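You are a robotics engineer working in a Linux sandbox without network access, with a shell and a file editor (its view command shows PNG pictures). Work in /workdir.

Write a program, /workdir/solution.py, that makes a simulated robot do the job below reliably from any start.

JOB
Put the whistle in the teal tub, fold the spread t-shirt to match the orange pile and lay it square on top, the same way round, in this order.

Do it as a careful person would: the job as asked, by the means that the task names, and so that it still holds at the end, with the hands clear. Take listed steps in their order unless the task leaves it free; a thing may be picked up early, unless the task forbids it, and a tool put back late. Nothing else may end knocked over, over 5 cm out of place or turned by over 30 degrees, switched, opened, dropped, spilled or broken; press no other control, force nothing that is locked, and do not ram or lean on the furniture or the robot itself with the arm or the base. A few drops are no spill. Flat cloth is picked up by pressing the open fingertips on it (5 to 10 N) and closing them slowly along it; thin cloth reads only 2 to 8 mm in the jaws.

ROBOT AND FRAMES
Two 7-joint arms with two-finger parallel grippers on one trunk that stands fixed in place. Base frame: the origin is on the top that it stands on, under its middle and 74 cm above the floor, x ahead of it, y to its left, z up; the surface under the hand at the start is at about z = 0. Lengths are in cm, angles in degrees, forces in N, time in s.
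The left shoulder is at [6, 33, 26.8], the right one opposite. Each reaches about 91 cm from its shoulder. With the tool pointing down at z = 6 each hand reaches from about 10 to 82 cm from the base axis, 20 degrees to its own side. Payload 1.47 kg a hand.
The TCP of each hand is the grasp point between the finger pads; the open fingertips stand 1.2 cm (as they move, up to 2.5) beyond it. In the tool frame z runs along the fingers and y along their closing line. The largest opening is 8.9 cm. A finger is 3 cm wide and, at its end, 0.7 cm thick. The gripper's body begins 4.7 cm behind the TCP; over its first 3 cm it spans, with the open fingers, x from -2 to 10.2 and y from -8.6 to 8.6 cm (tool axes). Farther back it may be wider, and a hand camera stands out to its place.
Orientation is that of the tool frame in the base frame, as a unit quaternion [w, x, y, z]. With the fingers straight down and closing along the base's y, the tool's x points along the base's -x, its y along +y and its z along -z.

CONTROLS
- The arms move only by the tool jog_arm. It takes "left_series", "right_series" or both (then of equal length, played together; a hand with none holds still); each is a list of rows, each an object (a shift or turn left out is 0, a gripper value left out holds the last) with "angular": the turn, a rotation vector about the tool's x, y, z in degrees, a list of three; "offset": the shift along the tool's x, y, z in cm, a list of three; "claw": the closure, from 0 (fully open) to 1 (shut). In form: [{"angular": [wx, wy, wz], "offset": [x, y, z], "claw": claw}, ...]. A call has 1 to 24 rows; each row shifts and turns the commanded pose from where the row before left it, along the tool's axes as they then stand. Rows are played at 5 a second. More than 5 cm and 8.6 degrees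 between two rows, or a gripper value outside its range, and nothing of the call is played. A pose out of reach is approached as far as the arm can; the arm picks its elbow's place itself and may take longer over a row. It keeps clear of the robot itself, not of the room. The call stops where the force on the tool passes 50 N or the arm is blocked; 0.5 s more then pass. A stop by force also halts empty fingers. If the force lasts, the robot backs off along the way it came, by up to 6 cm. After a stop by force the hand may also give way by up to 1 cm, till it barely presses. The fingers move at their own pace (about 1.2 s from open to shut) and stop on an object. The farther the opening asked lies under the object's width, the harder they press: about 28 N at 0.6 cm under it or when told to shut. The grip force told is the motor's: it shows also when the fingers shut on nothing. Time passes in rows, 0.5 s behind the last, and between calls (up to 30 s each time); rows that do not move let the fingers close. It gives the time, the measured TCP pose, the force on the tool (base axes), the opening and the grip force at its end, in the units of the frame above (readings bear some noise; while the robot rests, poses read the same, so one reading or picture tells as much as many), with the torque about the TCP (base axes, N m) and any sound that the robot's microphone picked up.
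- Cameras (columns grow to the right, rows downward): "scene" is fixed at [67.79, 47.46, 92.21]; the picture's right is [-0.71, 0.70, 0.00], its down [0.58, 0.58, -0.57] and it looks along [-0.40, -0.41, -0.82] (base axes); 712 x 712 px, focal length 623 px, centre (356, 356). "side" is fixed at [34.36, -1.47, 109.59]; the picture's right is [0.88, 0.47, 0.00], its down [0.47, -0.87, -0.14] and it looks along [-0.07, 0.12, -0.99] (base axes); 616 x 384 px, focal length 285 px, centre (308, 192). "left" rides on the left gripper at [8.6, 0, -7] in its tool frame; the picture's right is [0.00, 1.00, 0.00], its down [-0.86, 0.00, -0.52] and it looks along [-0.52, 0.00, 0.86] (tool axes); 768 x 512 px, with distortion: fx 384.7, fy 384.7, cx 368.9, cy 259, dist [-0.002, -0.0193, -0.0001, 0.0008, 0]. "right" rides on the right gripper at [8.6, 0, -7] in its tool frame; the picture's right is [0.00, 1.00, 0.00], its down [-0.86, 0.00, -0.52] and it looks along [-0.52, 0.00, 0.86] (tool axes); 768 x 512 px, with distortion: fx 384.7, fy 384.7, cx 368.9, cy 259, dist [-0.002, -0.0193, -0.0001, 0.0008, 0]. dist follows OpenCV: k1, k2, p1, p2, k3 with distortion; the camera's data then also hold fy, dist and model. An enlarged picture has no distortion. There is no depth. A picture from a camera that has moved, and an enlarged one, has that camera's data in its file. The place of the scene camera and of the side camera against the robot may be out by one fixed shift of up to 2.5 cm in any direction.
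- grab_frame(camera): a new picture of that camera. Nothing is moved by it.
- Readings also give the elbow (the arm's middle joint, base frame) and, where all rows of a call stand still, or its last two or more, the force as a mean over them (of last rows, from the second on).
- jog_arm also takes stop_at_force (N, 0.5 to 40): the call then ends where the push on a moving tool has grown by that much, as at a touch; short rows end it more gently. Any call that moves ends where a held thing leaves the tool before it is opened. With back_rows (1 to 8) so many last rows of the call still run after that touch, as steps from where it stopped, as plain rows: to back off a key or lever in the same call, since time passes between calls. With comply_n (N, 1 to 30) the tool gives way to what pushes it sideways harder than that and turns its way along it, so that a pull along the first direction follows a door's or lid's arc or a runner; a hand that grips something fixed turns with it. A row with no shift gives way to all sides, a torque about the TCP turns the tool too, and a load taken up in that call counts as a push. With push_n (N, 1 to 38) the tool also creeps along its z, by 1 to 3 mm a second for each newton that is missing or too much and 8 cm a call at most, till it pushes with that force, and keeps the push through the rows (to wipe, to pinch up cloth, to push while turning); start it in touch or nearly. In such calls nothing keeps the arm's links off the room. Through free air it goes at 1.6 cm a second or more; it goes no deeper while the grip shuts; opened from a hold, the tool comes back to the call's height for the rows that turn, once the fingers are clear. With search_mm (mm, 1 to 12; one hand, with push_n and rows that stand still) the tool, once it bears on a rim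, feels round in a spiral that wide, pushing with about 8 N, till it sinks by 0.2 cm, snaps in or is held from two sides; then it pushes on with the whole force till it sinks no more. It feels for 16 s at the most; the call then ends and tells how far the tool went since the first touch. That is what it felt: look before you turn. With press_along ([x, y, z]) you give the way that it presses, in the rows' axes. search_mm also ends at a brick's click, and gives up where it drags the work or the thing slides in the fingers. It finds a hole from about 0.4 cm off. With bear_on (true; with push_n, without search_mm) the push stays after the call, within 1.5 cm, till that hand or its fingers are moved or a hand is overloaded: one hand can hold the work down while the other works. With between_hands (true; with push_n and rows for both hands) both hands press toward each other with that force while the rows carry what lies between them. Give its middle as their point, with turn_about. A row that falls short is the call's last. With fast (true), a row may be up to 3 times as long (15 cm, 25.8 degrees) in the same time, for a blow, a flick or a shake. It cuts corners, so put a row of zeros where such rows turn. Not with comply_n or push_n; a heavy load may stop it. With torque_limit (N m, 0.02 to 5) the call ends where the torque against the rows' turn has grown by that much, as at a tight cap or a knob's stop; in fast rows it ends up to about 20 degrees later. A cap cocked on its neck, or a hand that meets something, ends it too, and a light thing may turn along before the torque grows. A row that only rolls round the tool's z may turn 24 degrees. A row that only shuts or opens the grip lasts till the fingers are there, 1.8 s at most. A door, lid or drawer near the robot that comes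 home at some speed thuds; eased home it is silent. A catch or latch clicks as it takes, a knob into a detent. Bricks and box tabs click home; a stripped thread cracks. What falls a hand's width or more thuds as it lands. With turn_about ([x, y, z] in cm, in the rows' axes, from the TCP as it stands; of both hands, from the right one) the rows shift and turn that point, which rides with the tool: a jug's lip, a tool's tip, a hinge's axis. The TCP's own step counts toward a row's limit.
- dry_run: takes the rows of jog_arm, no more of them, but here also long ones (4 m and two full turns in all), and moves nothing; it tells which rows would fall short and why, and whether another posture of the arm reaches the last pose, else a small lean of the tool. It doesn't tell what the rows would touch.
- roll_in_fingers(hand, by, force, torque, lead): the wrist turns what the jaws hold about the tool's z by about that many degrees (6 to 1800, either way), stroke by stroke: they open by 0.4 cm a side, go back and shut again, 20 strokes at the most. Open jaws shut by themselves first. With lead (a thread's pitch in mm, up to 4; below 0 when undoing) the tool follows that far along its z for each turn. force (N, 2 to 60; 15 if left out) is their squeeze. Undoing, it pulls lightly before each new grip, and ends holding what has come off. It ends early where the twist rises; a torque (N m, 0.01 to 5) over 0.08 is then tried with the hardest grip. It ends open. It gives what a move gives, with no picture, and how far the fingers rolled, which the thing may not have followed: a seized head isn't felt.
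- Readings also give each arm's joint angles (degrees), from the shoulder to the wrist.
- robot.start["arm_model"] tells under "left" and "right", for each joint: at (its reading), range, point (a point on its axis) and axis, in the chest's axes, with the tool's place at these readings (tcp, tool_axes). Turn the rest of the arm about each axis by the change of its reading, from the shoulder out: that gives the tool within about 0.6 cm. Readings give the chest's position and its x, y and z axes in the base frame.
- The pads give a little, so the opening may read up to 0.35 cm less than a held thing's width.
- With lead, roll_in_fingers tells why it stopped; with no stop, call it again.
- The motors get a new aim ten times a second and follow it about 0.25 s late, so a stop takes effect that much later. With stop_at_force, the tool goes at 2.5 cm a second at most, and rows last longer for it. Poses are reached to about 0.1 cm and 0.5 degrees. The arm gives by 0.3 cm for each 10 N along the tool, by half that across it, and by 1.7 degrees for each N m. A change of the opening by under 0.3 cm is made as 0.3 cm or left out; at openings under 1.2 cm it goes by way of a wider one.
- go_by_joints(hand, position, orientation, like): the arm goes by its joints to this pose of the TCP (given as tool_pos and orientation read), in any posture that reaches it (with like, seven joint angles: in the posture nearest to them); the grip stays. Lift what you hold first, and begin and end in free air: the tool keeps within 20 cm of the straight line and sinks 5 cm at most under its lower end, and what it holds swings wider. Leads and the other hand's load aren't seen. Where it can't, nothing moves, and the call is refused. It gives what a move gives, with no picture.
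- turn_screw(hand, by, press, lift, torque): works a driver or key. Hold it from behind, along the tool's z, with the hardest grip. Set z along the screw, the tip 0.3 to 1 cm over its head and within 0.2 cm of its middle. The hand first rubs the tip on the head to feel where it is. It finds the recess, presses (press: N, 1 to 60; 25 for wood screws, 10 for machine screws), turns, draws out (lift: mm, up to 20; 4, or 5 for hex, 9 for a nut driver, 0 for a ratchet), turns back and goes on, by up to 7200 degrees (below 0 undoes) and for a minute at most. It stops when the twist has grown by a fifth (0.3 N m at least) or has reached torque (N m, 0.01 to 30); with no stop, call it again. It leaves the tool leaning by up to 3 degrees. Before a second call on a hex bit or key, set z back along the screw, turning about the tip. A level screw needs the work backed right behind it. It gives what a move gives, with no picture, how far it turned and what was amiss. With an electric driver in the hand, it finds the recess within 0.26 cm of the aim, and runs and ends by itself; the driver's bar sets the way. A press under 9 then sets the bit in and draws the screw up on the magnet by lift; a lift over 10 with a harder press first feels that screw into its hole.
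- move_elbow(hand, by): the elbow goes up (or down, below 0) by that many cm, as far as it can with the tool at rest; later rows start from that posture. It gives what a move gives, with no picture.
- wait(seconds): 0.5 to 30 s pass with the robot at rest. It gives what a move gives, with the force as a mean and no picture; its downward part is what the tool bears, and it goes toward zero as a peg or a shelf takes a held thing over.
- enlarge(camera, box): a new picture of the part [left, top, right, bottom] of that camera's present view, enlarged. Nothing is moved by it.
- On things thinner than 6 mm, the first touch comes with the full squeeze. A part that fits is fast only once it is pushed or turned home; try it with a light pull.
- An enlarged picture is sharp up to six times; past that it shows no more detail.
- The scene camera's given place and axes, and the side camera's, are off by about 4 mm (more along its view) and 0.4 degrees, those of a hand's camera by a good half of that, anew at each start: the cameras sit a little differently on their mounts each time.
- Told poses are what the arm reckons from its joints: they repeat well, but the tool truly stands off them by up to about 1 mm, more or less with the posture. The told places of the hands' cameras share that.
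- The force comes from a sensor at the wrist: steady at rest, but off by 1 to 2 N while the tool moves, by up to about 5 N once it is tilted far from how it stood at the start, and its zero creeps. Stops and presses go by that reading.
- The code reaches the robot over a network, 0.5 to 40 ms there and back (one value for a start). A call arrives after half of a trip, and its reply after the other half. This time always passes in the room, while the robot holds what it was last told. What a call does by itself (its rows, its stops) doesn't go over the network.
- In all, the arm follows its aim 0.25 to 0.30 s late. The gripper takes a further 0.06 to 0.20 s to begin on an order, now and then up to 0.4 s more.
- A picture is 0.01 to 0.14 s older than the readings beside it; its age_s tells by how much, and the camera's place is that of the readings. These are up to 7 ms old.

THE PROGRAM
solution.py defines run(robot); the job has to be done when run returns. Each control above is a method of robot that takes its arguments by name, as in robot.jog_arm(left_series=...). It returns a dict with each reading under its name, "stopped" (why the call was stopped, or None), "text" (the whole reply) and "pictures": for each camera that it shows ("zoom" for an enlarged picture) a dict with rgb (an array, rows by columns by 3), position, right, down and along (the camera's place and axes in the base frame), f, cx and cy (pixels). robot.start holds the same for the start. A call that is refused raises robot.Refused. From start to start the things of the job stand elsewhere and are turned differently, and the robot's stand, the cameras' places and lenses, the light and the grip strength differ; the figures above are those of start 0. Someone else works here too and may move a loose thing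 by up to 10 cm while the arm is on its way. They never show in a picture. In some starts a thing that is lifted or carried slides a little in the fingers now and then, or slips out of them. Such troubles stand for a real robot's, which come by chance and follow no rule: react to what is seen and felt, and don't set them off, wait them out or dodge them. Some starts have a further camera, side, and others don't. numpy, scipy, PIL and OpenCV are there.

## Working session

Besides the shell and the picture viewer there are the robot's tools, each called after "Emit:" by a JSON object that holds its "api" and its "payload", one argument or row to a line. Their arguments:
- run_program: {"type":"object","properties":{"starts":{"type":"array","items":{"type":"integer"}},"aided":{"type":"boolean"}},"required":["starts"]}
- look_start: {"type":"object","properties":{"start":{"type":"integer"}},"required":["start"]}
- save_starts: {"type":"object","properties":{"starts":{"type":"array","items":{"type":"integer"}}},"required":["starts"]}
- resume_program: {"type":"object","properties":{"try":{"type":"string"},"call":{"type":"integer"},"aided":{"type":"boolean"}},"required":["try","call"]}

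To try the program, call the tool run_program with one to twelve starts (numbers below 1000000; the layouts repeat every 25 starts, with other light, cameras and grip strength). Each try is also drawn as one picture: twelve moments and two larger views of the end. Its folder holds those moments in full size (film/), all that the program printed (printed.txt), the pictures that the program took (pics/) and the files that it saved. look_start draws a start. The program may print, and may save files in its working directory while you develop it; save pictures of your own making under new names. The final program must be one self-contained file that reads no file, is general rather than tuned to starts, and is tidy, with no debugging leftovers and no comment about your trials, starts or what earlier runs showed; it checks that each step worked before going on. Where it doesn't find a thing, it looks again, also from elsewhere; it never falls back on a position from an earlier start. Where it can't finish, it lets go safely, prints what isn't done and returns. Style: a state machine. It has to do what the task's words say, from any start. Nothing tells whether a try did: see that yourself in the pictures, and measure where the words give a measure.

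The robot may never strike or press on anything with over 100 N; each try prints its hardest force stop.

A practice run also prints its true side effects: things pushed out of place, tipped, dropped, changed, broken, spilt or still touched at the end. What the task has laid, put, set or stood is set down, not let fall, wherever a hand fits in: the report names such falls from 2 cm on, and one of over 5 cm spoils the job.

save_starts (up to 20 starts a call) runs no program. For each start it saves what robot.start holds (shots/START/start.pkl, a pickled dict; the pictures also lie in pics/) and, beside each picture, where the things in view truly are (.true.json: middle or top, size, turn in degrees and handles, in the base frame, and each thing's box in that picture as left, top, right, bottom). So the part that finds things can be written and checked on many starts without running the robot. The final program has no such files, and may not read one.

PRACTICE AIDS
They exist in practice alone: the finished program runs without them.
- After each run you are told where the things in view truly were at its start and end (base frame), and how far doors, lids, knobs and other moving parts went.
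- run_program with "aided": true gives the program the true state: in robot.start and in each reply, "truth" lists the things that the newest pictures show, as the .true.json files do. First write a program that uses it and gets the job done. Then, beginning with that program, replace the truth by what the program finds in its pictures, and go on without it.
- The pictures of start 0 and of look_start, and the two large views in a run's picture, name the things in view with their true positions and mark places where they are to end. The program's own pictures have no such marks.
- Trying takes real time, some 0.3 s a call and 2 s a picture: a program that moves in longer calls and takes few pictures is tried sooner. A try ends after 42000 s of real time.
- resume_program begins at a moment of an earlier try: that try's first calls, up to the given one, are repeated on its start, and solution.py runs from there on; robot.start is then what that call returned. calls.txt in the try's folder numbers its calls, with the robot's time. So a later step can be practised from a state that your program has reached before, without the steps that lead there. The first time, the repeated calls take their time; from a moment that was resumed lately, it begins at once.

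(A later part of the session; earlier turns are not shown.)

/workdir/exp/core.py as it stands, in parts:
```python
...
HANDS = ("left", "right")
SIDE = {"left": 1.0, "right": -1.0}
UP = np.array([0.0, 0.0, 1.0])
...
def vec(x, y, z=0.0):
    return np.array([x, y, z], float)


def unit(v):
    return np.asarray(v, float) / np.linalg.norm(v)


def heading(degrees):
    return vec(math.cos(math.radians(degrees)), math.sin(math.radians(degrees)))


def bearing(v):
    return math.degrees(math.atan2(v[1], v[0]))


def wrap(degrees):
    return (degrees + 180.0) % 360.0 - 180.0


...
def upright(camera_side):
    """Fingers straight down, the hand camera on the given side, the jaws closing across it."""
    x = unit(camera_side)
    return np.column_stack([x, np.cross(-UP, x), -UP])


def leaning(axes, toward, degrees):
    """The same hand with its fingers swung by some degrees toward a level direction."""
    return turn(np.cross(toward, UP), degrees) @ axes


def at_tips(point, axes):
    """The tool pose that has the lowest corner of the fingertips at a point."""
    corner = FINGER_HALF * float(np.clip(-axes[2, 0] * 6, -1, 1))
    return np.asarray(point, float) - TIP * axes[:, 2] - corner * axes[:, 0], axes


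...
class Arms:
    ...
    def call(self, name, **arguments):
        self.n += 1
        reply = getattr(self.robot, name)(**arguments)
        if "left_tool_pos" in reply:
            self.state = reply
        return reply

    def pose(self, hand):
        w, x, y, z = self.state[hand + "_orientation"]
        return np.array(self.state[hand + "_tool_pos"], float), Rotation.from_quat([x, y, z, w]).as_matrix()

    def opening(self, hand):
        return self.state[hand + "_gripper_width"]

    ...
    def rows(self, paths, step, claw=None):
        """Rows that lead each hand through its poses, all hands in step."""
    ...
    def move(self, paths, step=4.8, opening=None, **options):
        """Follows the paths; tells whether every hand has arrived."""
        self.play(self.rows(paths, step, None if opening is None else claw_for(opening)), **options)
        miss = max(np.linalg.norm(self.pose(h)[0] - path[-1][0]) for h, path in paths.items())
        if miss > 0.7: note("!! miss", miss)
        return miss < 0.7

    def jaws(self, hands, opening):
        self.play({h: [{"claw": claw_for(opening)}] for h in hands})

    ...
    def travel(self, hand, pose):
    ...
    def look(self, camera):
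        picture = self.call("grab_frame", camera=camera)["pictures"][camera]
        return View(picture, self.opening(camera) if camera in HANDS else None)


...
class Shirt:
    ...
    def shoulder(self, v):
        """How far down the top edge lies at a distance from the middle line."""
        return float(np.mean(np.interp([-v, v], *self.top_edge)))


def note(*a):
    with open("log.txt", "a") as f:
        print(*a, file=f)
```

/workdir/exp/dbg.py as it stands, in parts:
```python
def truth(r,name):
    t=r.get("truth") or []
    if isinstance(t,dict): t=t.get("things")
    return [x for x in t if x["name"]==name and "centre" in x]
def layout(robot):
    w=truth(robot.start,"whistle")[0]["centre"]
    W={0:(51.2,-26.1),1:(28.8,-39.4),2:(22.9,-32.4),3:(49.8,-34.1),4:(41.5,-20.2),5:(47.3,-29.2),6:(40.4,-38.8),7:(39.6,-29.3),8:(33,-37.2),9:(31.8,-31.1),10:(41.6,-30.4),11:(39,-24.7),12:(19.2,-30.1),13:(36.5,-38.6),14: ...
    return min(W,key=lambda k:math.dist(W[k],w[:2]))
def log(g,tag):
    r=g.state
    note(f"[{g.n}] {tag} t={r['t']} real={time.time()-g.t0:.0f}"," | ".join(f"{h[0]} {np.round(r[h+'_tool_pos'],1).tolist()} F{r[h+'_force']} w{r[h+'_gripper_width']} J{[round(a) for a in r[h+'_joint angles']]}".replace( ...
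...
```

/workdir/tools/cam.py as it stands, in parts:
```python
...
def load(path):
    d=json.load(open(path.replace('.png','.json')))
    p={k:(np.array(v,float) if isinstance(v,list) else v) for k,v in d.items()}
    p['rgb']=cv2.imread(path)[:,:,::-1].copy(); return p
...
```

View /workdir/view/a.png

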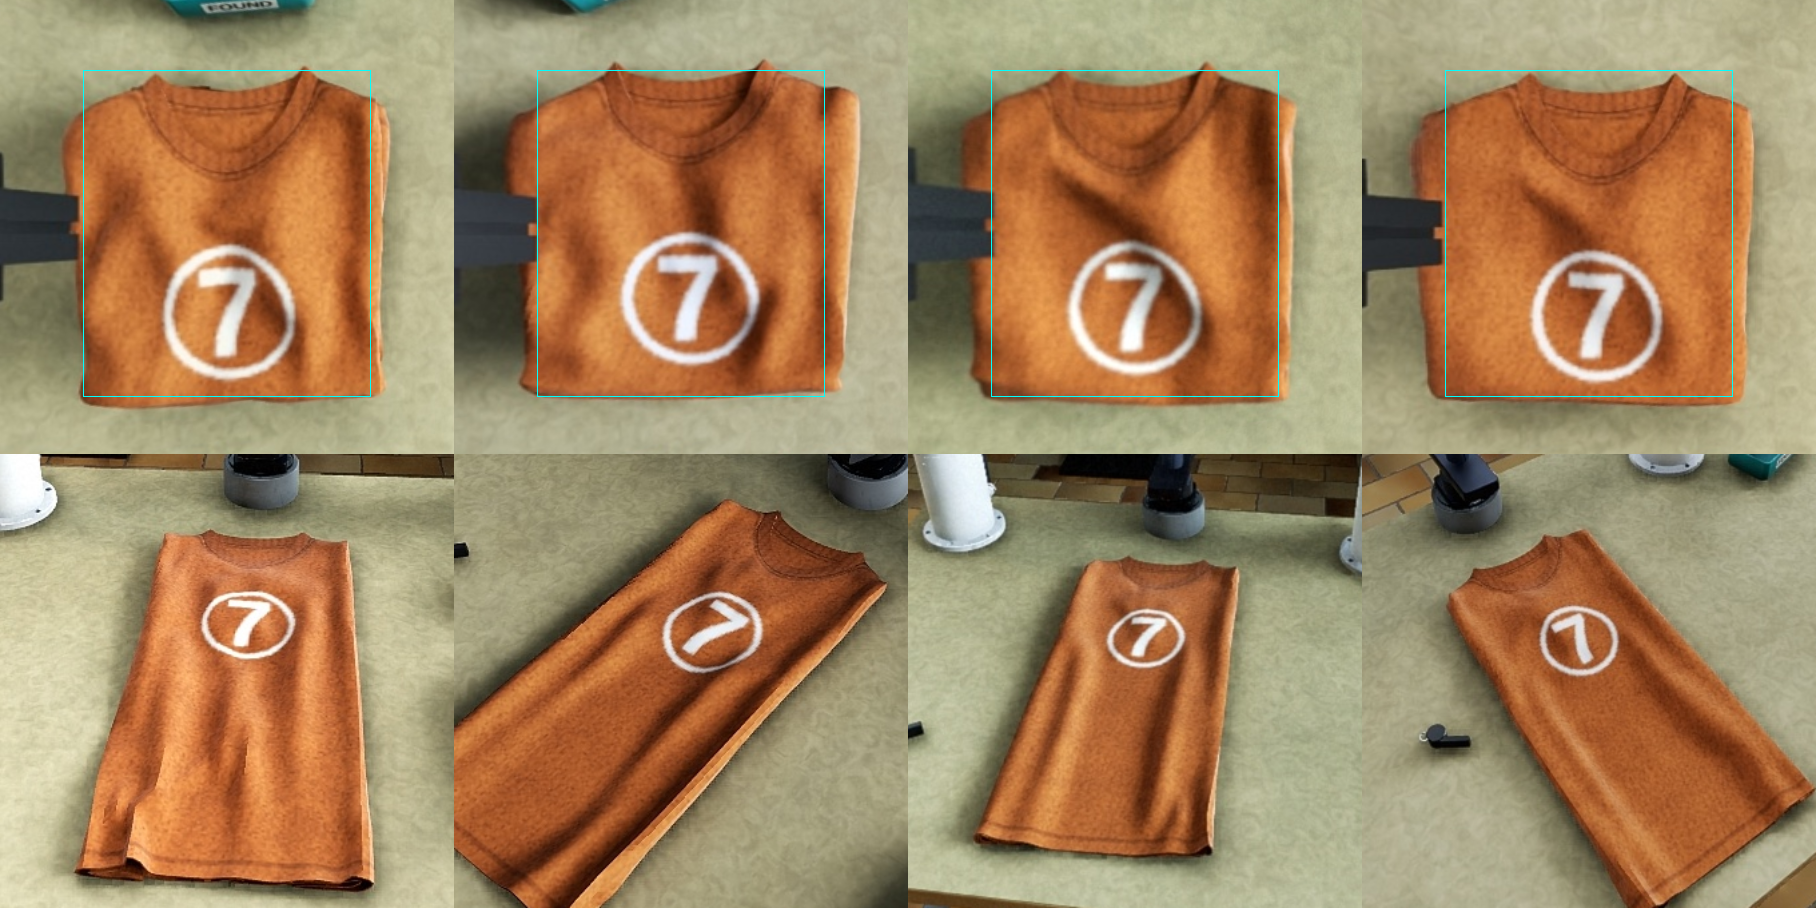

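View /workdir/runs/006_start1/film.png

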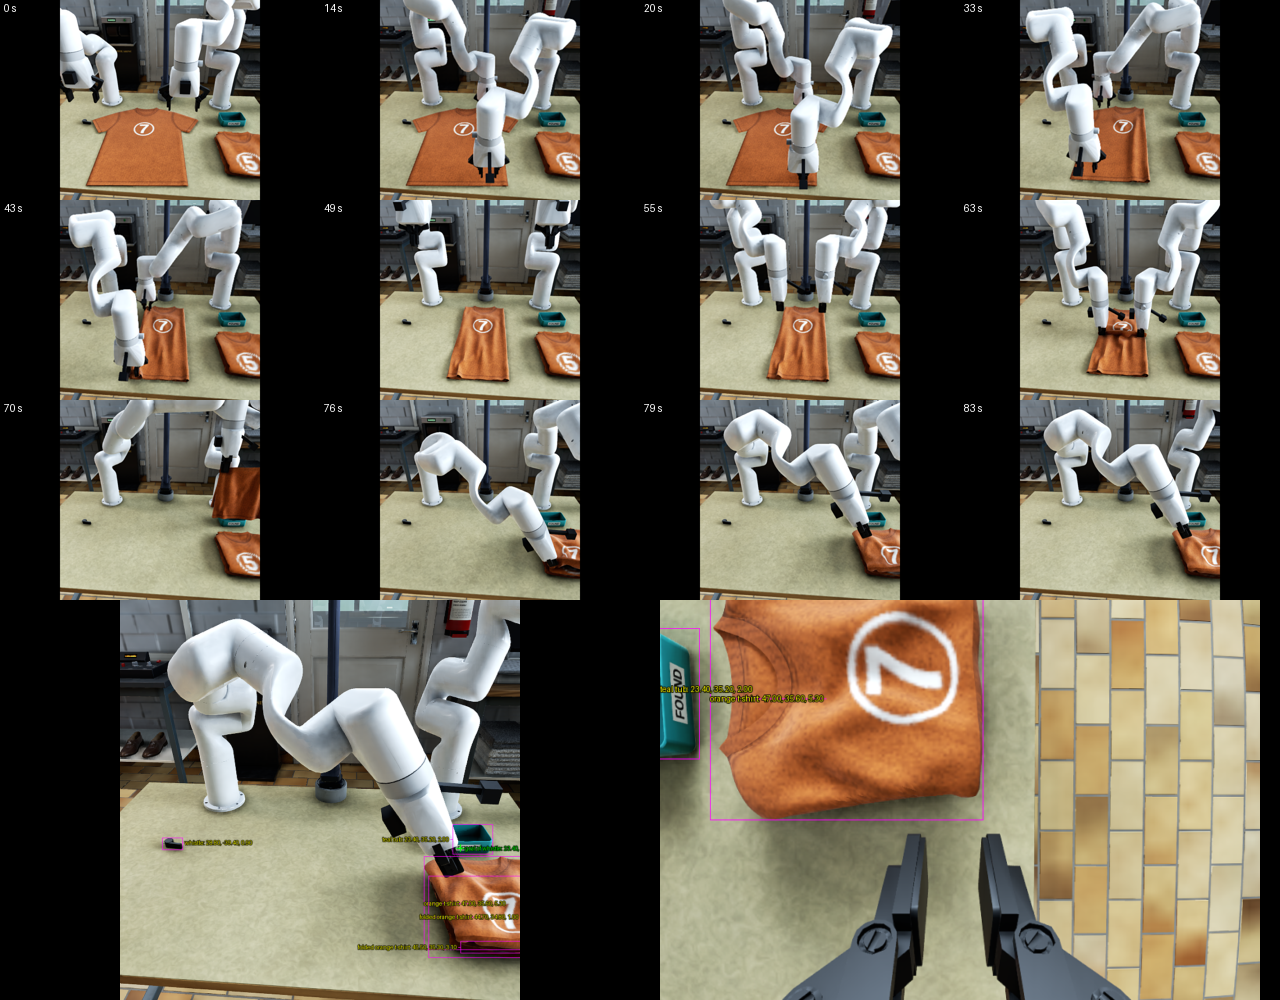

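```bash
cd /workdir
cat > exp/e5.py <<'EOF'

def reach_gap(g,hand,pose):
    p,axes=pose; d=p-24.7*axes[:,2]-g.shoulder[hand]; a=d@axes[:,2]
    return math.hypot(a,math.sqrt(d@d-a*a)-7.6)-64.8
def dry(g,paths,tag):
    series=g.rows(paths,100.0)
    try:
        if max(len(r) for r in series.values())>24: note(tag,"too many rows"); return
        r=g.robot.dry_run(**{h+"_series":rows for h,rows in series.items()})
        note("DRY",tag,{k:v for k,v in r.items() if k not in("pictures","truth")})
        return r
    except g.robot.Refused as e: note("DRY refused",tag,e)
def tr(r,name):
    t=r.get("truth") or []
    if isinstance(t,dict): t=t.get("things")
    return [x for x in t if x["name"]==name and "centre" in x]
def run(robot):
    g=Arms(robot); L=layout(robot); note(L)
    w=truth(robot.start,"whistle")[0]; tub=truth(robot.start,"teal tub")[0]; note(w); note(tub)
    pile=max(truth(robot.start,"folded orange t-shirt"),key=lambda t:t["centre"][2])
    axes=leaning(upright(vec(1,0)),vec(1,0),22)
    for h in HANDS+HANDS:
        P=(vec(38,SIDE[h]*23,45),axes)
        if np.linalg.norm(g.pose(h)[0]-P[0])>1: g.travel(h,P)
    g.jaws(HANDS,0); log(g,"survey"); [g.look(h) for h in HANDS]
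    outer="left" if tub["centre"][1]>0 else "right"; inner="right" if outer=="left" else "left"
    def above(hand,c,z,lean=25):
        d=unit((c-g.shoulder[hand])*[1,1,0]); A=leaning(upright(d),d,lean)
        return (vec(c[0],c[1],z)-8.6*A[:,0]+7*A[:,2],A)
    c=vec(*pile["centre"][:2])
    d=unit((c-g.shoulder[outer])*[1,1,0]); n=np.cross(UP,d)
    p,A=above(outer,c,46,18)
    note("travel",g.travel(outer,(p+9*n,A))); log(g,"pile1"); g.look(outer)
    g.move({outer:[(p,A)]}); log(g,"pile2"); g.look(outer)
    park=lambda h:(vec(26,SIDE[h]*52,45),upright(heading(SIDE[h]*45)))
    note("park",g.travel(inner,park(inner))); log(g,"parked")
    wc=vec(*w["centre"][:2]); wd=heading(w["yaw"] if "yaw" in w else w.get("turn",w.get("turned")))
    cands=[]
    for tilt in (0,15,30,40):
        for a in (1,-1):
            for b in (1,-1):
                A=leaning(upright(a*wd),b*wd,tilt); G=at_tips(wc+0.5*UP,A); H=(G[0]-10*A[:,2],A)
                gap=max(reach_gap(g,outer,G),reach_gap(g,outer,H))
                j7=abs(wrap(bearing(a*wd)-bearing(wc-g.shoulder[outer])))
                if gap<-0.7 and (tilt or b==1) and not(a!=b and tilt>15): cands.append((tilt+j7*0.1,tilt,a,b,gap,G,H))
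    cands.sort(key=lambda c:c[0]); note("cands",[np.round(c[:5],1).tolist() for c in cands])
    got=False
    for cnd in cands:
        G,H=cnd[5:]
        if g.travel(outer,H):
            g.jaws([outer],4.0); log(g,"hover"); g.look(outer)
            t=tr(g.state,"whistle"); dry(g,{outer:[G]},"descent")
            r=g.call("grab_frame",camera=outer); t=tr(r,"whistle"); note("now",t)
            if t: G=(G[0]+(vec(*t[0]["centre"][:2])-wc),G[1])
            if g.move({outer:[(G[0]-4*G[1][:,2],G[1]),G]},step=2.5): got=True; break
            g.move({outer:[H]})
    if got:
        g.jaws([outer],0); log(g,"grasp"); note(g.state["text"]); g.look(outer)
        g.move({outer:[H]}); log(g,"lifted")
        tc=vec(*tub["centre"][:2]); td=heading(tub["yaw"] if "yaw" in tub else tub.get("turn",tub.get("turned")))
        out=unit((tc-g.shoulder[outer])*[1,1,0])
        opts=sorted((td,-td),key=lambda d:-d@out)
        for lean in (0,10,20):
          for d in opts:
            A=leaning(upright(d),-out,lean); H=at_tips(tc+13*UP,A); ok=g.travel(outer,H); note("tub hover",lean,d.round(2),ok)
            if ok: break
          if ok: break
        log(g,"tub hover"); g.look(outer)
        r=g.call("grab_frame",camera="scene"); t=tr(r,"teal tub"); note("tub now",t)
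        if t: tc=vec(*t[0]["centre"][:2])
        dry(g,{outer:[at_tips(tc+1*UP,A)]},"into tub")
        g.move({outer:[at_tips(tc+6*UP,A)]})
        g.move({outer:[at_tips(tc+0.3*UP,A)]},step=0.5,stop_at_force=4); log(g,"down"); note(g.state["text"]); g.look(outer)
        g.jaws([outer],g.opening(outer)+1.2); log(g,"open")
        g.move({outer:[(g.pose(outer)[0]+5*UP,A),H]}); g.look(outer)
    else:
        A=upright(unit((wc-g.shoulder[inner])*[1,1,0])); g.travel(outer,park(outer))
        note("inner",g.travel(inner,at_tips(wc+10*UP,A))); g.jaws([inner],4.0); g.look(inner)
    if L in(1,20):
        for h in HANDS: g.travel(h,at_tips(vec(36,SIDE[h]*12,14),upright(vec(0,1))))
        for sp in (7.5,7,6.5):
            for tl,trr in ((0,0),(0,10),(0,20),(10,10),(15,15),(15,0)):
                A={"left":leaning(upright(vec(0,1)),vec(0,-1),tl),"right":leaning(upright(vec(0,1)),vec(0,1),trr)}
                dry(g,{h:[(vec(36,SIDE[h]*sp,5)-2.5*A[h][:,2],A[h])] for h in HANDS},f"sp{sp} l{tl} r{trr}")
EOF
python3 - <<'EOF'
import json
t=json.load(open('/workdir/shots/0/pics/000_scene.true.json'))
t=t['things'] if isinstance(t,dict) else t
for x in t: print(str(x)[:330])
EOF
cat exp/core.py exp/dbg.py exp/e5.py > solution.py && python3 -c "import solution"
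```

```text
{'name': 'whistle', 'centre': [51.2, -26.1, 0.9], 'size': [4.9, 2.2, 1.8], 'yaw': -80.0, 'tilt': 0, 'foot_top_z': [0.0, 1.8], 'box': [119, 345, 142, 369]}
{'name': 'teal tub', 'top': [22.6, 46.7, 0.4], 'size': [11.0, 6.6], 'yaw': 73.0}
{'name': 'orange t-shirt', 'centre': [31.9, 0.7, 0.2], 'corners': [[60.1, -13.8, 0.2], [55.1, 22.3, 0.3], [15.6, 26.1, 0.3], [23.1, -28.2, 0.3]], 'top_z': 0.8, 'own_corners': [[60.1, -13.8, 0.2], [55.1, 22.3, 0.3], [15.6, 26.1, 0.3], [23.1, -28.2, 0.3]], 'lies_open': 1.0, 'neck': [9.7, -2.4, 0.2], 'box': [129, 271, 490, 570]}
{'name': 'folded orange t-shirt', 'centre': [45.5, 45.3, 3.1], 'size': [21.5, 24.4, 2.1], 'yaw': 91.0, 'tilt': 0, 'foot_top_z': [2.1, 4.1], 'box': [359, 533, 571, 712]}
{'name': 'folded orange t-shirt', 'centre': [44.7, 44.8, 1.0], 'size': [21.5, 24.4, 2.1], 'yaw': 89.0, 'tilt': 0, 'foot_top_z': [-0.2, 2.2], 'box': [358, 532, 489, 646]}
{'name': 'teal tub', 'centre': [22.6, 46.7, 2.0], 'size': [12.0, 7.5, 4.0], 'yaw': 73.0, 'tilt': 0, 'foot_top_z': [0.0, 4.0], 'box': [527, 481, 621, 579]}
```

Emit:
{"api": "run_program", "payload": {
  "starts": [1,20,12,16,18,24,19,9,22,15,3,7],
  "aided": true
}}

```text
start 1: the program ran to its end; ended at 43 s after 49 calls; force stops 0; side effects: none; picture: runs/007_start1/film.png
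truly, at the start (base frame, cm): whistle middle [28.8, -39.4, 0.9], turned -95.0 degrees; teal tub top [23.4, 35.2, 0.4], turned 95.0 degrees; orange t-shirt middle [36.6, -8.7, 0.2], its own corners (two of the hem, then the upper outer ends) [[63.7, -25.2, 0.2], [61.3, 11.2, 0.3], [22.1, 17.9, 0.3], [25.8, -36.9, 0.3]], the middle of its top edge [14.2, -10.1, 0.2], 100% lying open; folded orange t-shirt middle [45.5, 35.3, 3.1], turned 91.0 degrees; folded orange t-shirt middle [44.7, 34.8, 1.0], turned 89.0 degrees; teal tub middle [23.4, 35.2, 2.0], turned 95.0 degrees
truly, at the end (base frame, cm): whistle middle [23.7, 33.8, 1.3], turned 95.0 degrees; teal tub top [23.4, 35.2, 0.4], turned 95.0 degrees; orange t-shirt middle [36.6, -8.7, 0.2], its own corners (two of the hem, then the upper outer ends) [[63.7, -25.2, 0.2], [61.3, 11.2, 0.3], [22.1, 17.9, 0.3], [25.8, -36.9, 0.3]], the middle of its top edge [14.2, -10.1, 0.2], 100% lying open; folded orange t-shirt middle [45.5, 35.3, 3.1], turned 91.0 degrees; folded orange t-shirt middle [44.7, 34.8, 1.0], turned 89.0 degrees; teal tub middle [23.4, 35.2, 2.0], turned 95.0 degrees

start 20: the program ran to its end; ended at 41 s after 49 calls; force stops 0; side effects: none; picture: runs/007_start20/film.png
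truly, at the start (base frame, cm): whistle middle [37.7, -31.5, 0.9], turned -43.0 degrees; teal tub top [21.6, 39.2, 0.4], turned 112.0 degrees; orange t-shirt middle [36.4, 2.0, 0.2], its own corners (two of the hem, then the upper outer ends) [[63.3, -14.7, 0.2], [61.3, 21.7, 0.3], [22.2, 28.7, 0.3], [25.3, -26.1, 0.3]], the middle of its top edge [14.0, 0.8, 0.2], 100% lying open; folded orange t-shirt middle [45.5, 45.3, 3.1], turned 91.0 degrees; folded orange t-shirt middle [44.7, 44.8, 1.0], turned 89.0 degrees; teal tub middle [21.6, 39.2, 2.0], turned 112.0 degrees
truly, at the end (base frame, cm): whistle middle [20.8, 40.4, 1.3], turned -73.0 degrees; teal tub top [21.6, 39.2, 0.4], turned 112.0 degrees; orange t-shirt middle [36.4, 2.0, 0.2], its own corners (two of the hem, then the upper outer ends) [[63.3, -14.7, 0.2], [61.3, 21.7, 0.3], [22.2, 28.7, 0.3], [25.3, -26.1, 0.3]], the middle of its top edge [14.0, 0.8, 0.2], 100% lying open; teal tub middle [21.6, 39.2, 2.0], turned 112.0 degrees; folded orange t-shirt middle [45.5, 45.3, 3.1], turned 91.0 degrees; folded orange t-shirt middle [44.7, 44.8, 1.0], turned 89.0 degrees

start 12: the program ran to its end; ended at 21 s after 20 calls; force stops 0; side effects: none; picture: runs/007_start12/film.png
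truly, at the start (base frame, cm): whistle middle [19.2, -30.1, 0.9], turned -56.0 degrees; teal tub top [19.5, 38.6, 0.4], turned 107.0 degrees; orange t-shirt middle [36.8, 1.6, 0.2], its own corners (two of the hem, then the upper outer ends) [[63.7, -15.3, 0.2], [61.8, 21.2, 0.3], [22.8, 28.4, 0.3], [25.5, -26.4, 0.3]], the middle of its top edge [14.4, 0.5, 0.2], 100% lying open; folded orange t-shirt middle [45.5, 45.3, 3.1], turned 91.0 degrees; folded orange t-shirt middle [44.7, 44.8, 1.0], turned 89.0 degrees; teal tub middle [19.5, 38.6, 2.0], turned 107.0 degrees
truly, at the end (base frame, cm): whistle middle [19.2, -30.1, 0.9], turned -56.0 degrees; teal tub top [19.5, 38.6, 0.4], turned 107.0 degrees; orange t-shirt middle [36.8, 1.6, 0.2], its own corners (two of the hem, then the upper outer ends) [[63.7, -15.3, 0.2], [61.8, 21.2, 0.3], [22.8, 28.4, 0.3], [25.5, -26.4, 0.3]], the middle of its top edge [14.4, 0.5, 0.2], 100% lying open

start 16: the program ran to its end; ended at 32 s after 29 calls; force stops 0; side effects: none; picture: runs/007_start16/film.png
truly, at the start (base frame, cm): whistle middle [37.8, 27.3, 0.9], turned -135.0 degrees; teal tub top [39.6, -58.1, 0.4], turned -77.0 degrees; orange t-shirt middle [31.4, -6.7, 0.2], its own corners (two of the hem, then the upper outer ends) [[5.2, 11.1, 0.2], [5.7, -25.3, 0.3], [44.5, -33.9, 0.3], [43.7, 21.0, 0.3]], the middle of its top edge [53.8, -6.3, 0.2], 100% lying open; teal tub middle [39.6, -58.1, 2.0], turned -77.0 degrees; folded orange t-shirt middle [14.5, -55.3, 3.1], turned -89.0 degrees; folded orange t-shirt middle [15.3, -54.8, 1.0], turned -91.0 degrees
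truly, at the end (base frame, cm): whistle middle [39.7, -58.0, 1.3], turned 108.0 degrees; teal tub top [39.6, -58.1, 0.4], turned -77.0 degrees; orange t-shirt middle [31.4, -6.7, 0.2], its own corners (two of the hem, then the upper outer ends) [[5.2, 11.1, 0.2], [5.7, -25.3, 0.3], [44.5, -33.9, 0.3], [43.7, 21.0, 0.3]], the middle of its top edge [53.8, -6.3, 0.2], 100% lying open; teal tub middle [39.6, -58.1, 2.0], turned -77.0 degrees; folded orange t-shirt middle [14.5, -55.3, 3.1], turned -89.0 degrees; folded orange t-shirt middle [15.3, -54.8, 1.0], turned -91.0 degrees

start 18: the program ran to its end; ended at 32 s after 29 calls; force stops 0; side effects: none; picture: runs/007_start18/film.png
truly, at the start (base frame, cm): whistle middle [32.4, -18.5, 0.9], turned -122.0 degrees; teal tub top [15.7, 46.0, 0.4], turned 105.0 degrees; orange t-shirt middle [35.1, 9.0, 0.2], its own corners (two of the hem, then the upper outer ends) [[62.8, -6.5, 0.2], [59.1, 29.8, 0.3], [19.7, 35.0, 0.3], [25.3, -19.6, 0.3]], the middle of its top edge [12.8, 6.7, 0.2], 100% lying open; folded orange t-shirt middle [45.5, 55.3, 3.1], turned 91.0 degrees; folded orange t-shirt middle [44.7, 54.8, 1.0], turned 89.0 degrees; teal tub middle [15.7, 46.0, 2.0], turned 105.0 degrees
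truly, at the end (base frame, cm): whistle middle [16.7, 47.1, 1.3], turned 113.0 degrees; teal tub top [15.7, 46.0, 0.4], turned 105.0 degrees; orange t-shirt middle [35.1, 9.0, 0.2], its own corners (two of the hem, then the upper outer ends) [[62.8, -6.5, 0.2], [59.1, 29.8, 0.3], [19.7, 35.0, 0.3], [25.3, -19.6, 0.2]], the middle of its top edge [12.8, 6.7, 0.2], 100% lying open; teal tub middle [15.7, 46.0, 2.0], turned 105.0 degrees; folded orange t-shirt middle [45.5, 55.3, 3.1], turned 91.0 degrees; folded orange t-shirt middle [44.7, 54.8, 1.0], turned 89.0 degrees

start 24: the program ran to its end; ended at 34 s after 33 calls; force stops 0; side effects: none; picture: runs/007_start24/film.png
truly, at the start (base frame, cm): whistle middle [11.9, -18.5, 0.9], turned -73.0 degrees; teal tub top [13.7, 54.1, 0.4], turned 60.0 degrees; orange t-shirt middle [33.6, 9.0, 0.2], its own corners (two of the hem, then the upper outer ends) [[58.7, -10.3, 0.2], [60.3, 26.1, 0.3], [22.1, 37.0, 0.3], [19.7, -17.8, 0.3]], the middle of its top edge [11.2, 10.0, 0.2], 100% lying open; folded orange t-shirt middle [45.5, 55.3, 3.1], turned 91.0 degrees; folded orange t-shirt middle [44.7, 54.8, 1.0], turned 89.0 degrees; teal tub middle [13.7, 54.1, 2.0], turned 60.0 degrees
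truly, at the end (base frame, cm): whistle middle [12.3, 51.4, 1.3], turned 49.0 degrees; teal tub top [13.7, 54.1, 0.4], turned 61.0 degrees; orange t-shirt middle [33.6, 9.0, 0.2], its own corners (two of the hem, then the upper outer ends) [[58.7, -10.3, 0.2], [60.3, 26.1, 0.3], [22.1, 37.0, 0.3], [19.7, -17.8, 0.3]], the middle of its top edge [11.2, 10.0, 0.2], 100% lying open; teal tub middle [13.7, 54.1, 2.0], turned 61.0 degrees; folded orange t-shirt middle [45.5, 55.3, 3.1], turned 91.0 degrees; folded orange t-shirt middle [44.7, 54.8, 1.0], turned 89.0 degrees

start 19: the program ran to its end; ended at 20 s after 14 calls; force stops 0; side effects: none; picture: runs/007_start19/film.png
truly, at the start (base frame, cm): whistle middle [48.3, -39.6, 0.9], turned 171.0 degrees; teal tub top [21.4, 48.5, 0.4], turned 70.0 degrees; orange t-shirt middle [33.4, -0.8, 0.2], its own corners (two of the hem, then the upper outer ends) [[58.9, -19.7, 0.2], [59.8, 16.8, 0.3], [21.4, 27.0, 0.3], [20.0, -27.9, 0.3]], the middle of its top edge [11.0, -0.2, 0.2], 100% lying open; folded orange t-shirt middle [45.5, 45.3, 3.1], turned 91.0 degrees; folded orange t-shirt middle [44.7, 44.8, 1.0], turned 89.0 degrees; teal tub middle [21.4, 48.5, 2.0], turned 70.0 degrees
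truly, at the end (base frame, cm): whistle middle [48.3, -39.6, 0.9], turned 171.0 degrees; teal tub top [21.4, 48.5, 0.4], turned 70.0 degrees; orange t-shirt middle [33.4, -0.8, 0.2], its own corners (two of the hem, then the upper outer ends) [[58.9, -19.7, 0.2], [59.8, 16.8, 0.3], [21.4, 27.0, 0.3], [20.0, -27.9, 0.3]], the middle of its top edge [11.0, -0.2, 0.2], 100% lying open; teal tub middle [21.4, 48.5, 2.0], turned 70.0 degrees

start 9: the program ran to its end; ended at 33 s after 29 calls; force stops 0; side effects: none; picture: runs/007_start9/film.png
truly, at the start (base frame, cm): whistle middle [31.8, -31.1, 0.9], turned 133.0 degrees; teal tub top [22.6, 34.9, 0.4], turned 90.0 degrees; orange t-shirt middle [30.0, 2.1, 0.2], its own corners (two of the hem, then the upper outer ends) [[56.4, -15.5, 0.2], [55.5, 21.0, 0.3], [16.7, 29.1, 0.9], [18.0, -25.7, 0.3]], the middle of its top edge [7.6, 1.5, 0.2], 100% lying open; teal tub middle [22.6, 34.9, 2.0], turned 90.0 degrees; folded orange t-shirt middle [45.5, 45.3, 3.1], turned 91.0 degrees; folded orange t-shirt middle [44.7, 44.8, 1.0], turned 89.0 degrees
truly, at the end (base frame, cm): whistle middle [23.0, 35.1, 1.3], turned -82.0 degrees; teal tub top [22.6, 34.9, 0.4], turned 90.0 degrees; orange t-shirt middle [30.0, 2.1, 0.2], its own corners (two of the hem, then the upper outer ends) [[56.4, -15.5, 0.2], [55.5, 21.0, 0.3], [16.7, 29.1, 0.9], [18.0, -25.7, 0.3]], the middle of its top edge [7.6, 1.5, 0.2], 100% lying open; teal tub middle [22.6, 34.9, 2.0], turned 90.0 degrees; folded orange t-shirt middle [45.5, 45.3, 3.1], turned 91.0 degrees; folded orange t-shirt middle [44.7, 44.8, 1.0], turned 89.0 degrees

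start 22: the program ran to its end; ended at 35 s after 31 calls; force stops 0; side effects: none; picture: runs/007_start22/film.png
truly, at the start (base frame, cm): whistle middle [21.5, -28.8, 0.9], turned -116.0 degrees; teal tub top [21.0, 49.7, 0.4], turned 104.0 degrees; orange t-shirt middle [33.4, 5.8, 0.2], its own corners (two of the hem, then the upper outer ends) [[60.3, -11.1, 0.2], [58.4, 25.3, 0.3], [19.3, 32.5, 0.3], [22.1, -22.3, 0.3]], the middle of its top edge [11.0, 4.6, 0.2], 100% lying open; folded orange t-shirt middle [45.5, 55.3, 3.1], turned 91.0 degrees; teal tub middle [21.0, 49.7, 2.0], turned 104.0 degrees; folded orange t-shirt middle [44.7, 54.8, 1.0], turned 89.0 degrees
truly, at the end (base frame, cm): whistle middle [16.7, -36.3, 0.9], turned -120.0 degrees; teal tub top [20.4, 49.5, 0.4], turned 105.0 degrees; orange t-shirt middle [33.4, 5.8, 0.2], its own corners (two of the hem, then the upper outer ends) [[60.3, -11.1, 0.2], [58.4, 25.3, 0.3], [19.3, 32.5, 0.3], [22.1, -22.3, 0.3]], the middle of its top edge [11.0, 4.6, 0.2], 100% lying open; teal tub middle [20.4, 49.5, 2.0], turned 105.0 degrees; folded orange t-shirt middle [45.5, 55.3, 3.1], turned 91.0 degrees; folded orange t-shirt middle [44.7, 54.8, 1.0], turned 89.0 degrees

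start 15: the program ran to its end; ended at 32 s after 29 calls; force stops 0; side effects: none; picture: runs/007_start15/film.png
truly, at the start (base frame, cm): whistle middle [55.1, -31.3, 0.9], turned 95.0 degrees; teal tub top [20.2, 37.4, 0.4], turned 117.0 degrees; orange t-shirt middle [36.1, -8.6, 0.2], its own corners (two of the hem, then the upper outer ends) [[63.9, -23.9, 0.2], [59.9, 12.4, 0.3], [20.5, 17.3, 0.3], [26.5, -37.3, 0.3]], the middle of its top edge [13.8, -11.1, 0.2], 100% lying open; folded orange t-shirt middle [45.5, 35.3, 3.1], turned 91.0 degrees; folded orange t-shirt middle [44.7, 34.8, 1.0], turned 89.0 degrees; teal tub middle [20.2, 37.4, 2.0], turned 117.0 degrees
truly, at the end (base frame, cm): whistle middle [18.9, 39.0, 1.0], turned 110.0 degrees; teal tub top [20.2, 37.4, 0.4], turned 117.0 degrees; orange t-shirt middle [36.1, -8.6, 0.2], its own corners (two of the hem, then the upper outer ends) [[63.9, -23.9, 0.2], [59.9, 12.4, 0.3], [20.5, 17.3, 0.3], [26.5, -37.3, 0.3]], the middle of its top edge [13.8, -11.1, 0.2], 100% lying open; teal tub middle [20.2, 37.4, 2.0], turned 117.0 degrees; folded orange t-shirt middle [45.5, 35.3, 3.1], turned 91.0 degrees; folded orange t-shirt middle [44.7, 34.8, 1.0], turned 89.0 degrees

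start 3: the program ran to its end; ended at 31 s after 29 calls; force stops 0; side effects: none; picture: runs/007_start3/film.png
truly, at the start (base frame, cm): whistle middle [49.8, -34.1, 0.9], turned -58.0 degrees; teal tub top [18.5, 38.7, 0.4], turned 108.0 degrees; orange t-shirt middle [32.8, -5.5, 0.2], its own corners (two of the hem, then the upper outer ends) [[61.6, -18.8, 0.2], [55.1, 17.1, 0.3], [15.5, 19.3, 0.3], [25.2, -34.7, 0.3]], the middle of its top edge [10.8, -9.4, 0.2], 100% lying open; folded orange t-shirt middle [45.5, 40.3, 3.1], turned 91.0 degrees; folded orange t-shirt middle [44.7, 39.8, 1.0], turned 89.0 degrees; teal tub middle [18.5, 38.7, 2.0], turned 108.0 degrees
truly, at the end (base frame, cm): whistle middle [18.6, 37.0, 1.3], turned 92.0 degrees; teal tub top [18.6, 38.7, 0.4], turned 108.0 degrees; orange t-shirt middle [32.8, -5.5, 0.2], its own corners (two of the hem, then the upper outer ends) [[61.6, -18.8, 0.2], [55.1, 17.1, 0.3], [15.5, 19.3, 0.3], [25.2, -34.7, 0.3]], the middle of its top edge [10.8, -9.4, 0.2], 100% lying open; teal tub middle [18.6, 38.7, 2.0], turned 108.0 degrees; folded orange t-shirt middle [45.5, 40.3, 3.1], turned 91.0 degrees; folded orange t-shirt middle [44.7, 39.8, 1.0], turned 89.0 degrees

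start 7: the program ran to its end; ended at 38 s after 29 calls; force stops 0; side effects: none; picture: runs/007_start7/film.png
truly, at the start (base frame, cm): whistle middle [39.6, -29.3, 0.9], turned -129.0 degrees; teal tub top [19.0, 48.1, 0.4], turned 108.0 degrees; orange t-shirt middle [32.6, 6.3, 0.2], its own corners (two of the hem, then the upper outer ends) [[60.1, -9.5, 0.2], [56.8, 26.8, 0.3], [17.5, 32.5, 0.3], [22.5, -22.2, 0.3]], the middle of its top edge [10.3, 4.3, 0.2], 100% lying open; folded orange t-shirt middle [45.5, 55.3, 3.1], turned 91.0 degrees; folded orange t-shirt middle [44.7, 54.8, 1.0], turned 89.0 degrees; teal tub middle [19.0, 48.1, 2.0], turned 108.0 degrees
truly, at the end (base frame, cm): whistle middle [19.7, 46.4, 1.3], turned 109.0 degrees; teal tub top [19.0, 48.1, 0.4], turned 108.0 degrees; orange t-shirt middle [32.6, 6.3, 0.2], its own corners (two of the hem, then the upper outer ends) [[60.1, -9.5, 0.2], [56.8, 26.8, 0.3], [17.5, 32.5, 0.3], [22.5, -22.2, 0.3]], the middle of its top edge [10.3, 4.3, 0.2], 100% lying open; teal tub middle [19.0, 48.1, 2.0], turned 108.0 degrees; folded orange t-shirt middle [45.5, 55.3, 3.1], turned 91.0 degrees; folded orange t-shirt middle [44.7, 54.8, 1.0], turned 89.0 degrees
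```

```bash
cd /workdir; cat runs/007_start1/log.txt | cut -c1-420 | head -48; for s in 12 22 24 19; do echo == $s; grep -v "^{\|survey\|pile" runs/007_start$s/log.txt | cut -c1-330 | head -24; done
```

```text
1
{'name': 'whistle', 'centre': [28.8, -39.4, 0.9], 'size': [4.9, 2.2, 1.8], 'yaw': -95.0, 'tilt': 0, 'foot_top_z': [0.0, 1.8]}
{'name': 'teal tub', 'centre': [23.4, 35.2, 2.0], 'size': [12.0, 7.5, 4.0], 'yaw': 95.0, 'tilt': 0, 'foot_top_z': [0.0, 4.0]}
[3] survey t=10.0 real=37 l [38.0,23.0,45.0] F[0.3,-0.1,0.1] w0.0 J[22,-40,1,122,-8,78,23] | r [38.0,-23.0,45.0] F[0.2,-0.5,-0.1] w0.0 J[22,-40,1,122,-8,78,23]
travel True
[6] pile1 t=11.9 real=53 l [39.0,44.0,36.6] F[0.0,-0.1,0.2] w0.0 J[-22,-39,0,134,6,69,-20] | r [38.0,-23.0,45.0] F[0.1,-0.4,0.0] w0.0 J[22,-40,1,122,-8,78,23]
[8] pile2 t=13.1 real=61 l [39.5,34.9,36.7] F[0.1,0.0,0.2] w0.0 J[-19,-44,10,136,10,69,-9] | r [38.0,-23.0,45.0] F[0.3,-0.5,0.0] w0.0 J[22,-40,1,122,-8,78,23]
park True
[10] parked t=15.2 real=75 l [39.5,35.0,36.7] F[0.0,0.0,0.2] w0.0 J[-19,-44,10,136,10,69,-9] | r [26.0,-52.1,45.0] F[-0.1,0.1,0.2] w0.0 J[-44,-33,0,110,0,103,1]
cands [[17.2, 15.0, 1.0, 1.0, -1.4], [30.8, 15.0, -1.0, 1.0, -1.4], [32.2, 30.0, 1.0, 1.0, -6.6], [42.2, 40.0, 1.0, 1.0, -9.3]]
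[12] hover t=20.8 real=104 l [28.9,-37.6,12.9] F[0.3,0.0,0.0] w4.0 J[69,52,2,60,5,54,-27] | r [26.0,-52.0,45.0] F[0.1,0.0,0.2] w0.0 J[-44,-33,0,110,0,103,1]
DRY descent {'stopped': None, 'text': 'every row is in reach', 'every row is in reach': ''}
now [{'name': 'whistle', 'centre': [28.8, -39.4, 0.9], 'size': [4.9, 2.2, 1.8], 'yaw': -95.0, 'tilt': 0, 'foot_top_z': [0.0, 1.8]}]
[16] grasp t=25.5 real=130 l [28.8,-40.2,3.4] F[0.1,0.0,1.3] w2.2 J[70,68,3,47,4,51,-26] | r [26.0,-52.0,45.0] F[0.0,0.0,0.3] w0.0 J[-44,-33,0,110,0,103,1]
t: 25.5
left_tool_pos: [28.78, -40.18, 3.39]
left_orientation: [-0.097, -0.67, 0.73, -0.088]
left_force: [0.1, 0.0, 1.3]
left_mean force: [0.2, -0.15, 0.01]
left_torque: [0.04, 0.02, -0.02]
left_gripper_width: 2.2
left_grip_force: 22.3
left_joint angles: [69.9, 67.9, 2.9, 47.2, 4.5, 51.4, -26.5]
left_elbow: [15.7, 5.6, 33.0]
right_tool_pos: [26.0, -51.97, 44.98]
right_orientation: [-0.002, 0.925, -0.381, 0.001]
right_force: [0.0, 0.0, 0.3]
right_mean force: [0.01, -0.01, 0.19]
right_torque: [0.0, 0.0, 0.0]
right_gripper_width: 0.0
right_grip_force: 17.8
right_joint angles: [-44.1, -33.1, 0.2, 109.8, 0.4, 103.3, 0.9]
right_elbow: [-2.31, -24.9, 54.19]
left joints allow a turn about the tool's z of: [160.0, -210.0]
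chest position: [0.02, 0.0, 26.8]
chest axes: [[1.0, 0.0, 0.0], [0.0, 1.0, 0.0], [0.0, 0.0, 1.0]]
[18] lifted t=26.7 real=148 l [28.9,-37.6,12.7] F[-0.1,0.1,-1.1] w2.2 J[68,53,4,59,4,55,-27] | r [26.0,-52.0,45.0] F[0.1,-0.1,0.1] w0.0 J[-44,-33,0,110,0,103,1]
tub hover 0 [-0.09  1.    0.  ] True
[19] tub hover t=30.0 real=170 l [23.4,35.2,15.5] F[0.1,0.0,-0.4] w2.2 J[-9,-67,2,175,2,73,86] | r [26.0,-52.0,45.0] F[0.0,0.0,0.3] w0.0 J[-44,-33,0,110,0,103,1]
tub now [{'name': 'teal tub', 'centre': [23.4, 35.2, 2.0], 'size': [12.0, 7.5, 4.0], 'yaw': 95.0, 'tilt': 0, 'foot_top_z': [0.0, 4.0]}]
DRY into tub {'stopped': None, 'text': 'every row is in reach', 'every row is in reach': ''}
!! stopped in row 11 (left hand): the force on the tool changed by as much as was asked; the commanded pose now lies on the row's line, as far along as the tool got []
!! miss 1.2714165328483036
[23] down t=35.0 real=203 l [23.5,35.2,4.1] F[0.0,-0.1,-0.3] w2.2 J[36,-92,-82,181,-82,92,132] | r [26.0,-52.0,45.0] F[0.1,-0.1,0.2] w0.0 J[-44,-33,0,110,0,103,1]
t: 35.0
left_tool_pos: [23.46, 35.2, 4.07]
left_orientation: [0.004, 0.675, 0.738, 0.0]
left_force: [0.0, -0.1, -0.3]
== 12
12
travel True
park True
[10] parked t=15.2 real=70 l [39.8,43.5,36.7] F[-0.2,0.3,-0.2] w0.0 J[-32,-40,10,133,9,68,-8] | r [26.0,-52.0,45.0] F[0.2,-0.1,0.0] w0.0 J[-44,-33,0,110,0,103,1]
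cands [[2.2, 0.0, 1.0, 1.0, -6.9], [15.8, 0.0, -1.0, 1.0, -6.9], [17.2, 15.0, 1.0, 1.0, -12.8], [30.8, 15.0, -1.0, 1.0, -12.8], [32.2, 30.0, 1.0, 1.0, -18.0], [42.2, 40.0, 1.0, 1.0, -20.5]]
!! refused left it found no way there; nothing moved
!! refused left it found no way there; nothing moved
!! refused left it found no way there; nothing moved
!! refused left it found no way there; nothing moved
!! refused left it found no way there; nothing moved
!! refused left it found no way there; nothing moved
inner True
== 22
22
travel True
park True
[10] parked t=14.8 real=72 l [40.3,52.3,36.6] F[-0.1,0.1,-0.3] w0.0 J[-39,-31,8,129,5,64,-4] | r [26.0,-52.1,45.0] F[0.1,0.0,0.2] w0.0 J[-44,-33,0,110,0,103,1]
cands [[4.0, 0.0, 1.0, 1.0, -7.6], [14.0, 0.0, -1.0, 1.0, -7.6], [19.0, 15.0, 1.0, 1.0, -12.7], [19.0, 15.0, 1.0, -1.0, -1.0], [29.0, 15.0, -1.0, 1.0, -12.7], [29.0, 15.0, -1.0, -1.0, -1.0], [34.0, 30.0, 1.0, 1.0, -16.9], [44.0, 40.0, 1.0, 1.0, -18.9]]
!! refused left it found no way there; nothing moved
!! refused left it found no way there; nothing moved
[14] hover t=19.8 real=96 l [22.4,-27.2,13.0] F[0.0,0.0,-0.1] w4.0 J[68,28,5,100,12,42,-52] | r [26.0,-52.0,45.0] F[0.3,0.3,0.0] w0.0 J[-44,-33,0,110,0,103,1]
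DRY descent {'stopped': None, 'text': 'every row is in reach', 'every row is in reach': ''}
now [{'name': 'whistle', 'centre': [21.5, -28.8, 0.9], 'size': [4.9, 2.2, 1.8], 'yaw': -116.0, 'tilt': 0, 'foot_top_z': [0.0, 1.8]}]
[18] grasp t=23.8 real=119 l [21.0,-29.6,3.2] F[-0.3,0.0,-0.1] w0.0 J[69,41,6,96,12,33,-52] | r [26.0,-52.0,45.0] F[0.3,0.1,0.0] w0.0 J[-44,-33,0,110,0,103,1]
t: 23.8
left_tool_pos: [20.96, -29.55, 3.19]
left_orientation: [-0.113, -0.526, 0.84, -0.068]
left_force: [-0.3, 0.0, -0.1]
left_mean force: [-0.26, 0.08, -0.14]
left_torque: [0.01, -0.04, 0.01]
left_gripper_width: 0.0
left_grip_force: 22.9
left_joint angles: [68.9, 41.0, 6.4, 96.1, 11.6, 32.6, -51.7]
left_elbow: [13.82, 11.21, 45.49]
right_tool_pos: [26.0, -52.03, 44.98]
right_orientation: [0.002, 0.924, -0.383, 0.0]
right_force: [0.3, 0.1, 0.0]
== 24
24
travel True
park True
[10] parked t=14.1 real=72 l [40.2,52.2,36.6] F[0.3,0.1,0.1] w0.0 J[-39,-31,8,128,5,64,-4] | r [26.0,-52.0,45.0] F[0.1,0.0,0.1] w0.0 J[-44,-33,0,110,0,103,1]
cands [[1.0, 0.0, 1.0, 1.0, -19.2], [16.0, 15.0, 1.0, 1.0, -25.8], [16.0, 15.0, 1.0, -1.0, -10.9], [17.0, 0.0, -1.0, 1.0, -19.2], [31.0, 30.0, 1.0, 1.0, -31.2], [32.0, 15.0, -1.0, 1.0, -25.8], [32.0, 15.0, -1.0, -1.0, -10.9], [41.0, 40.0, 1.0, 1.0, -33.5], [47.0, 30.0, -1.0, -1.0, -1.6]]
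!! refused left it found no way there; nothing moved
!! refused left it found no way there; nothing moved
!! refused left it found no way there; nothing moved
!! refused left it found no way there; nothing moved
[16] hover t=19.1 real=98 l [10.5,-13.7,12.1] F[0.2,-0.2,0.3] w4.01 J[93,0,-14,148,-50,4,56] | r [26.0,-52.0,45.0] F[0.2,0.0,0.2] w0.0 J[-44,-33,0,110,0,103,1]
DRY descent {'stopped': None, 'text': 'every row is in reach', 'every row is in reach': ''}
now [{'name': 'whistle', 'centre': [11.9, -18.5, 0.9], 'size': [4.9, 2.2, 1.8], 'yaw': -73.0, 'tilt': 0, 'foot_top_z': [0.0, 1.8]}]
[20] grasp t=22.2 real=115 l [11.9,-18.6,3.4] F[0.1,0.1,0.3] w2.21 J[116,30,-43,131,-72,-16,85] | r [26.0,-52.0,45.0] F[0.2,-0.1,0.1] w0.0 J[-44,-33,0,110,0,103,1]
t: 22.2
left_tool_pos: [11.87, -18.61, 3.45]
left_orientation: [0.156, 0.777, -0.574, 0.206]
left_force: [0.1, 0.1, 0.3]
left_mean force: [0.12, 0.08, 0.26]
left_torque: [0.01, 0.03, -0.02]
left_gripper_width: 2.21
left_grip_force: 27.7
left_joint angles: [116.0, 30.2, -43.2, 131.0, -72.2, -16.5, 85.3]
left_elbow: [1.29, 15.19, 50.22]
right_tool_pos: [26.03, -51.97, 44.98]
== 19
19
travel True
park True
[10] parked t=15.5 real=65 l [39.7,43.4,36.6] F[0.4,0.3,-0.4] w0.0 J[-32,-40,10,133,9,68,-8] | r [25.9,-52.0,45.0] F[0.1,0.2,0.0] w0.0 J[-44,-33,0,110,0,103,1]
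cands []
inner True
```

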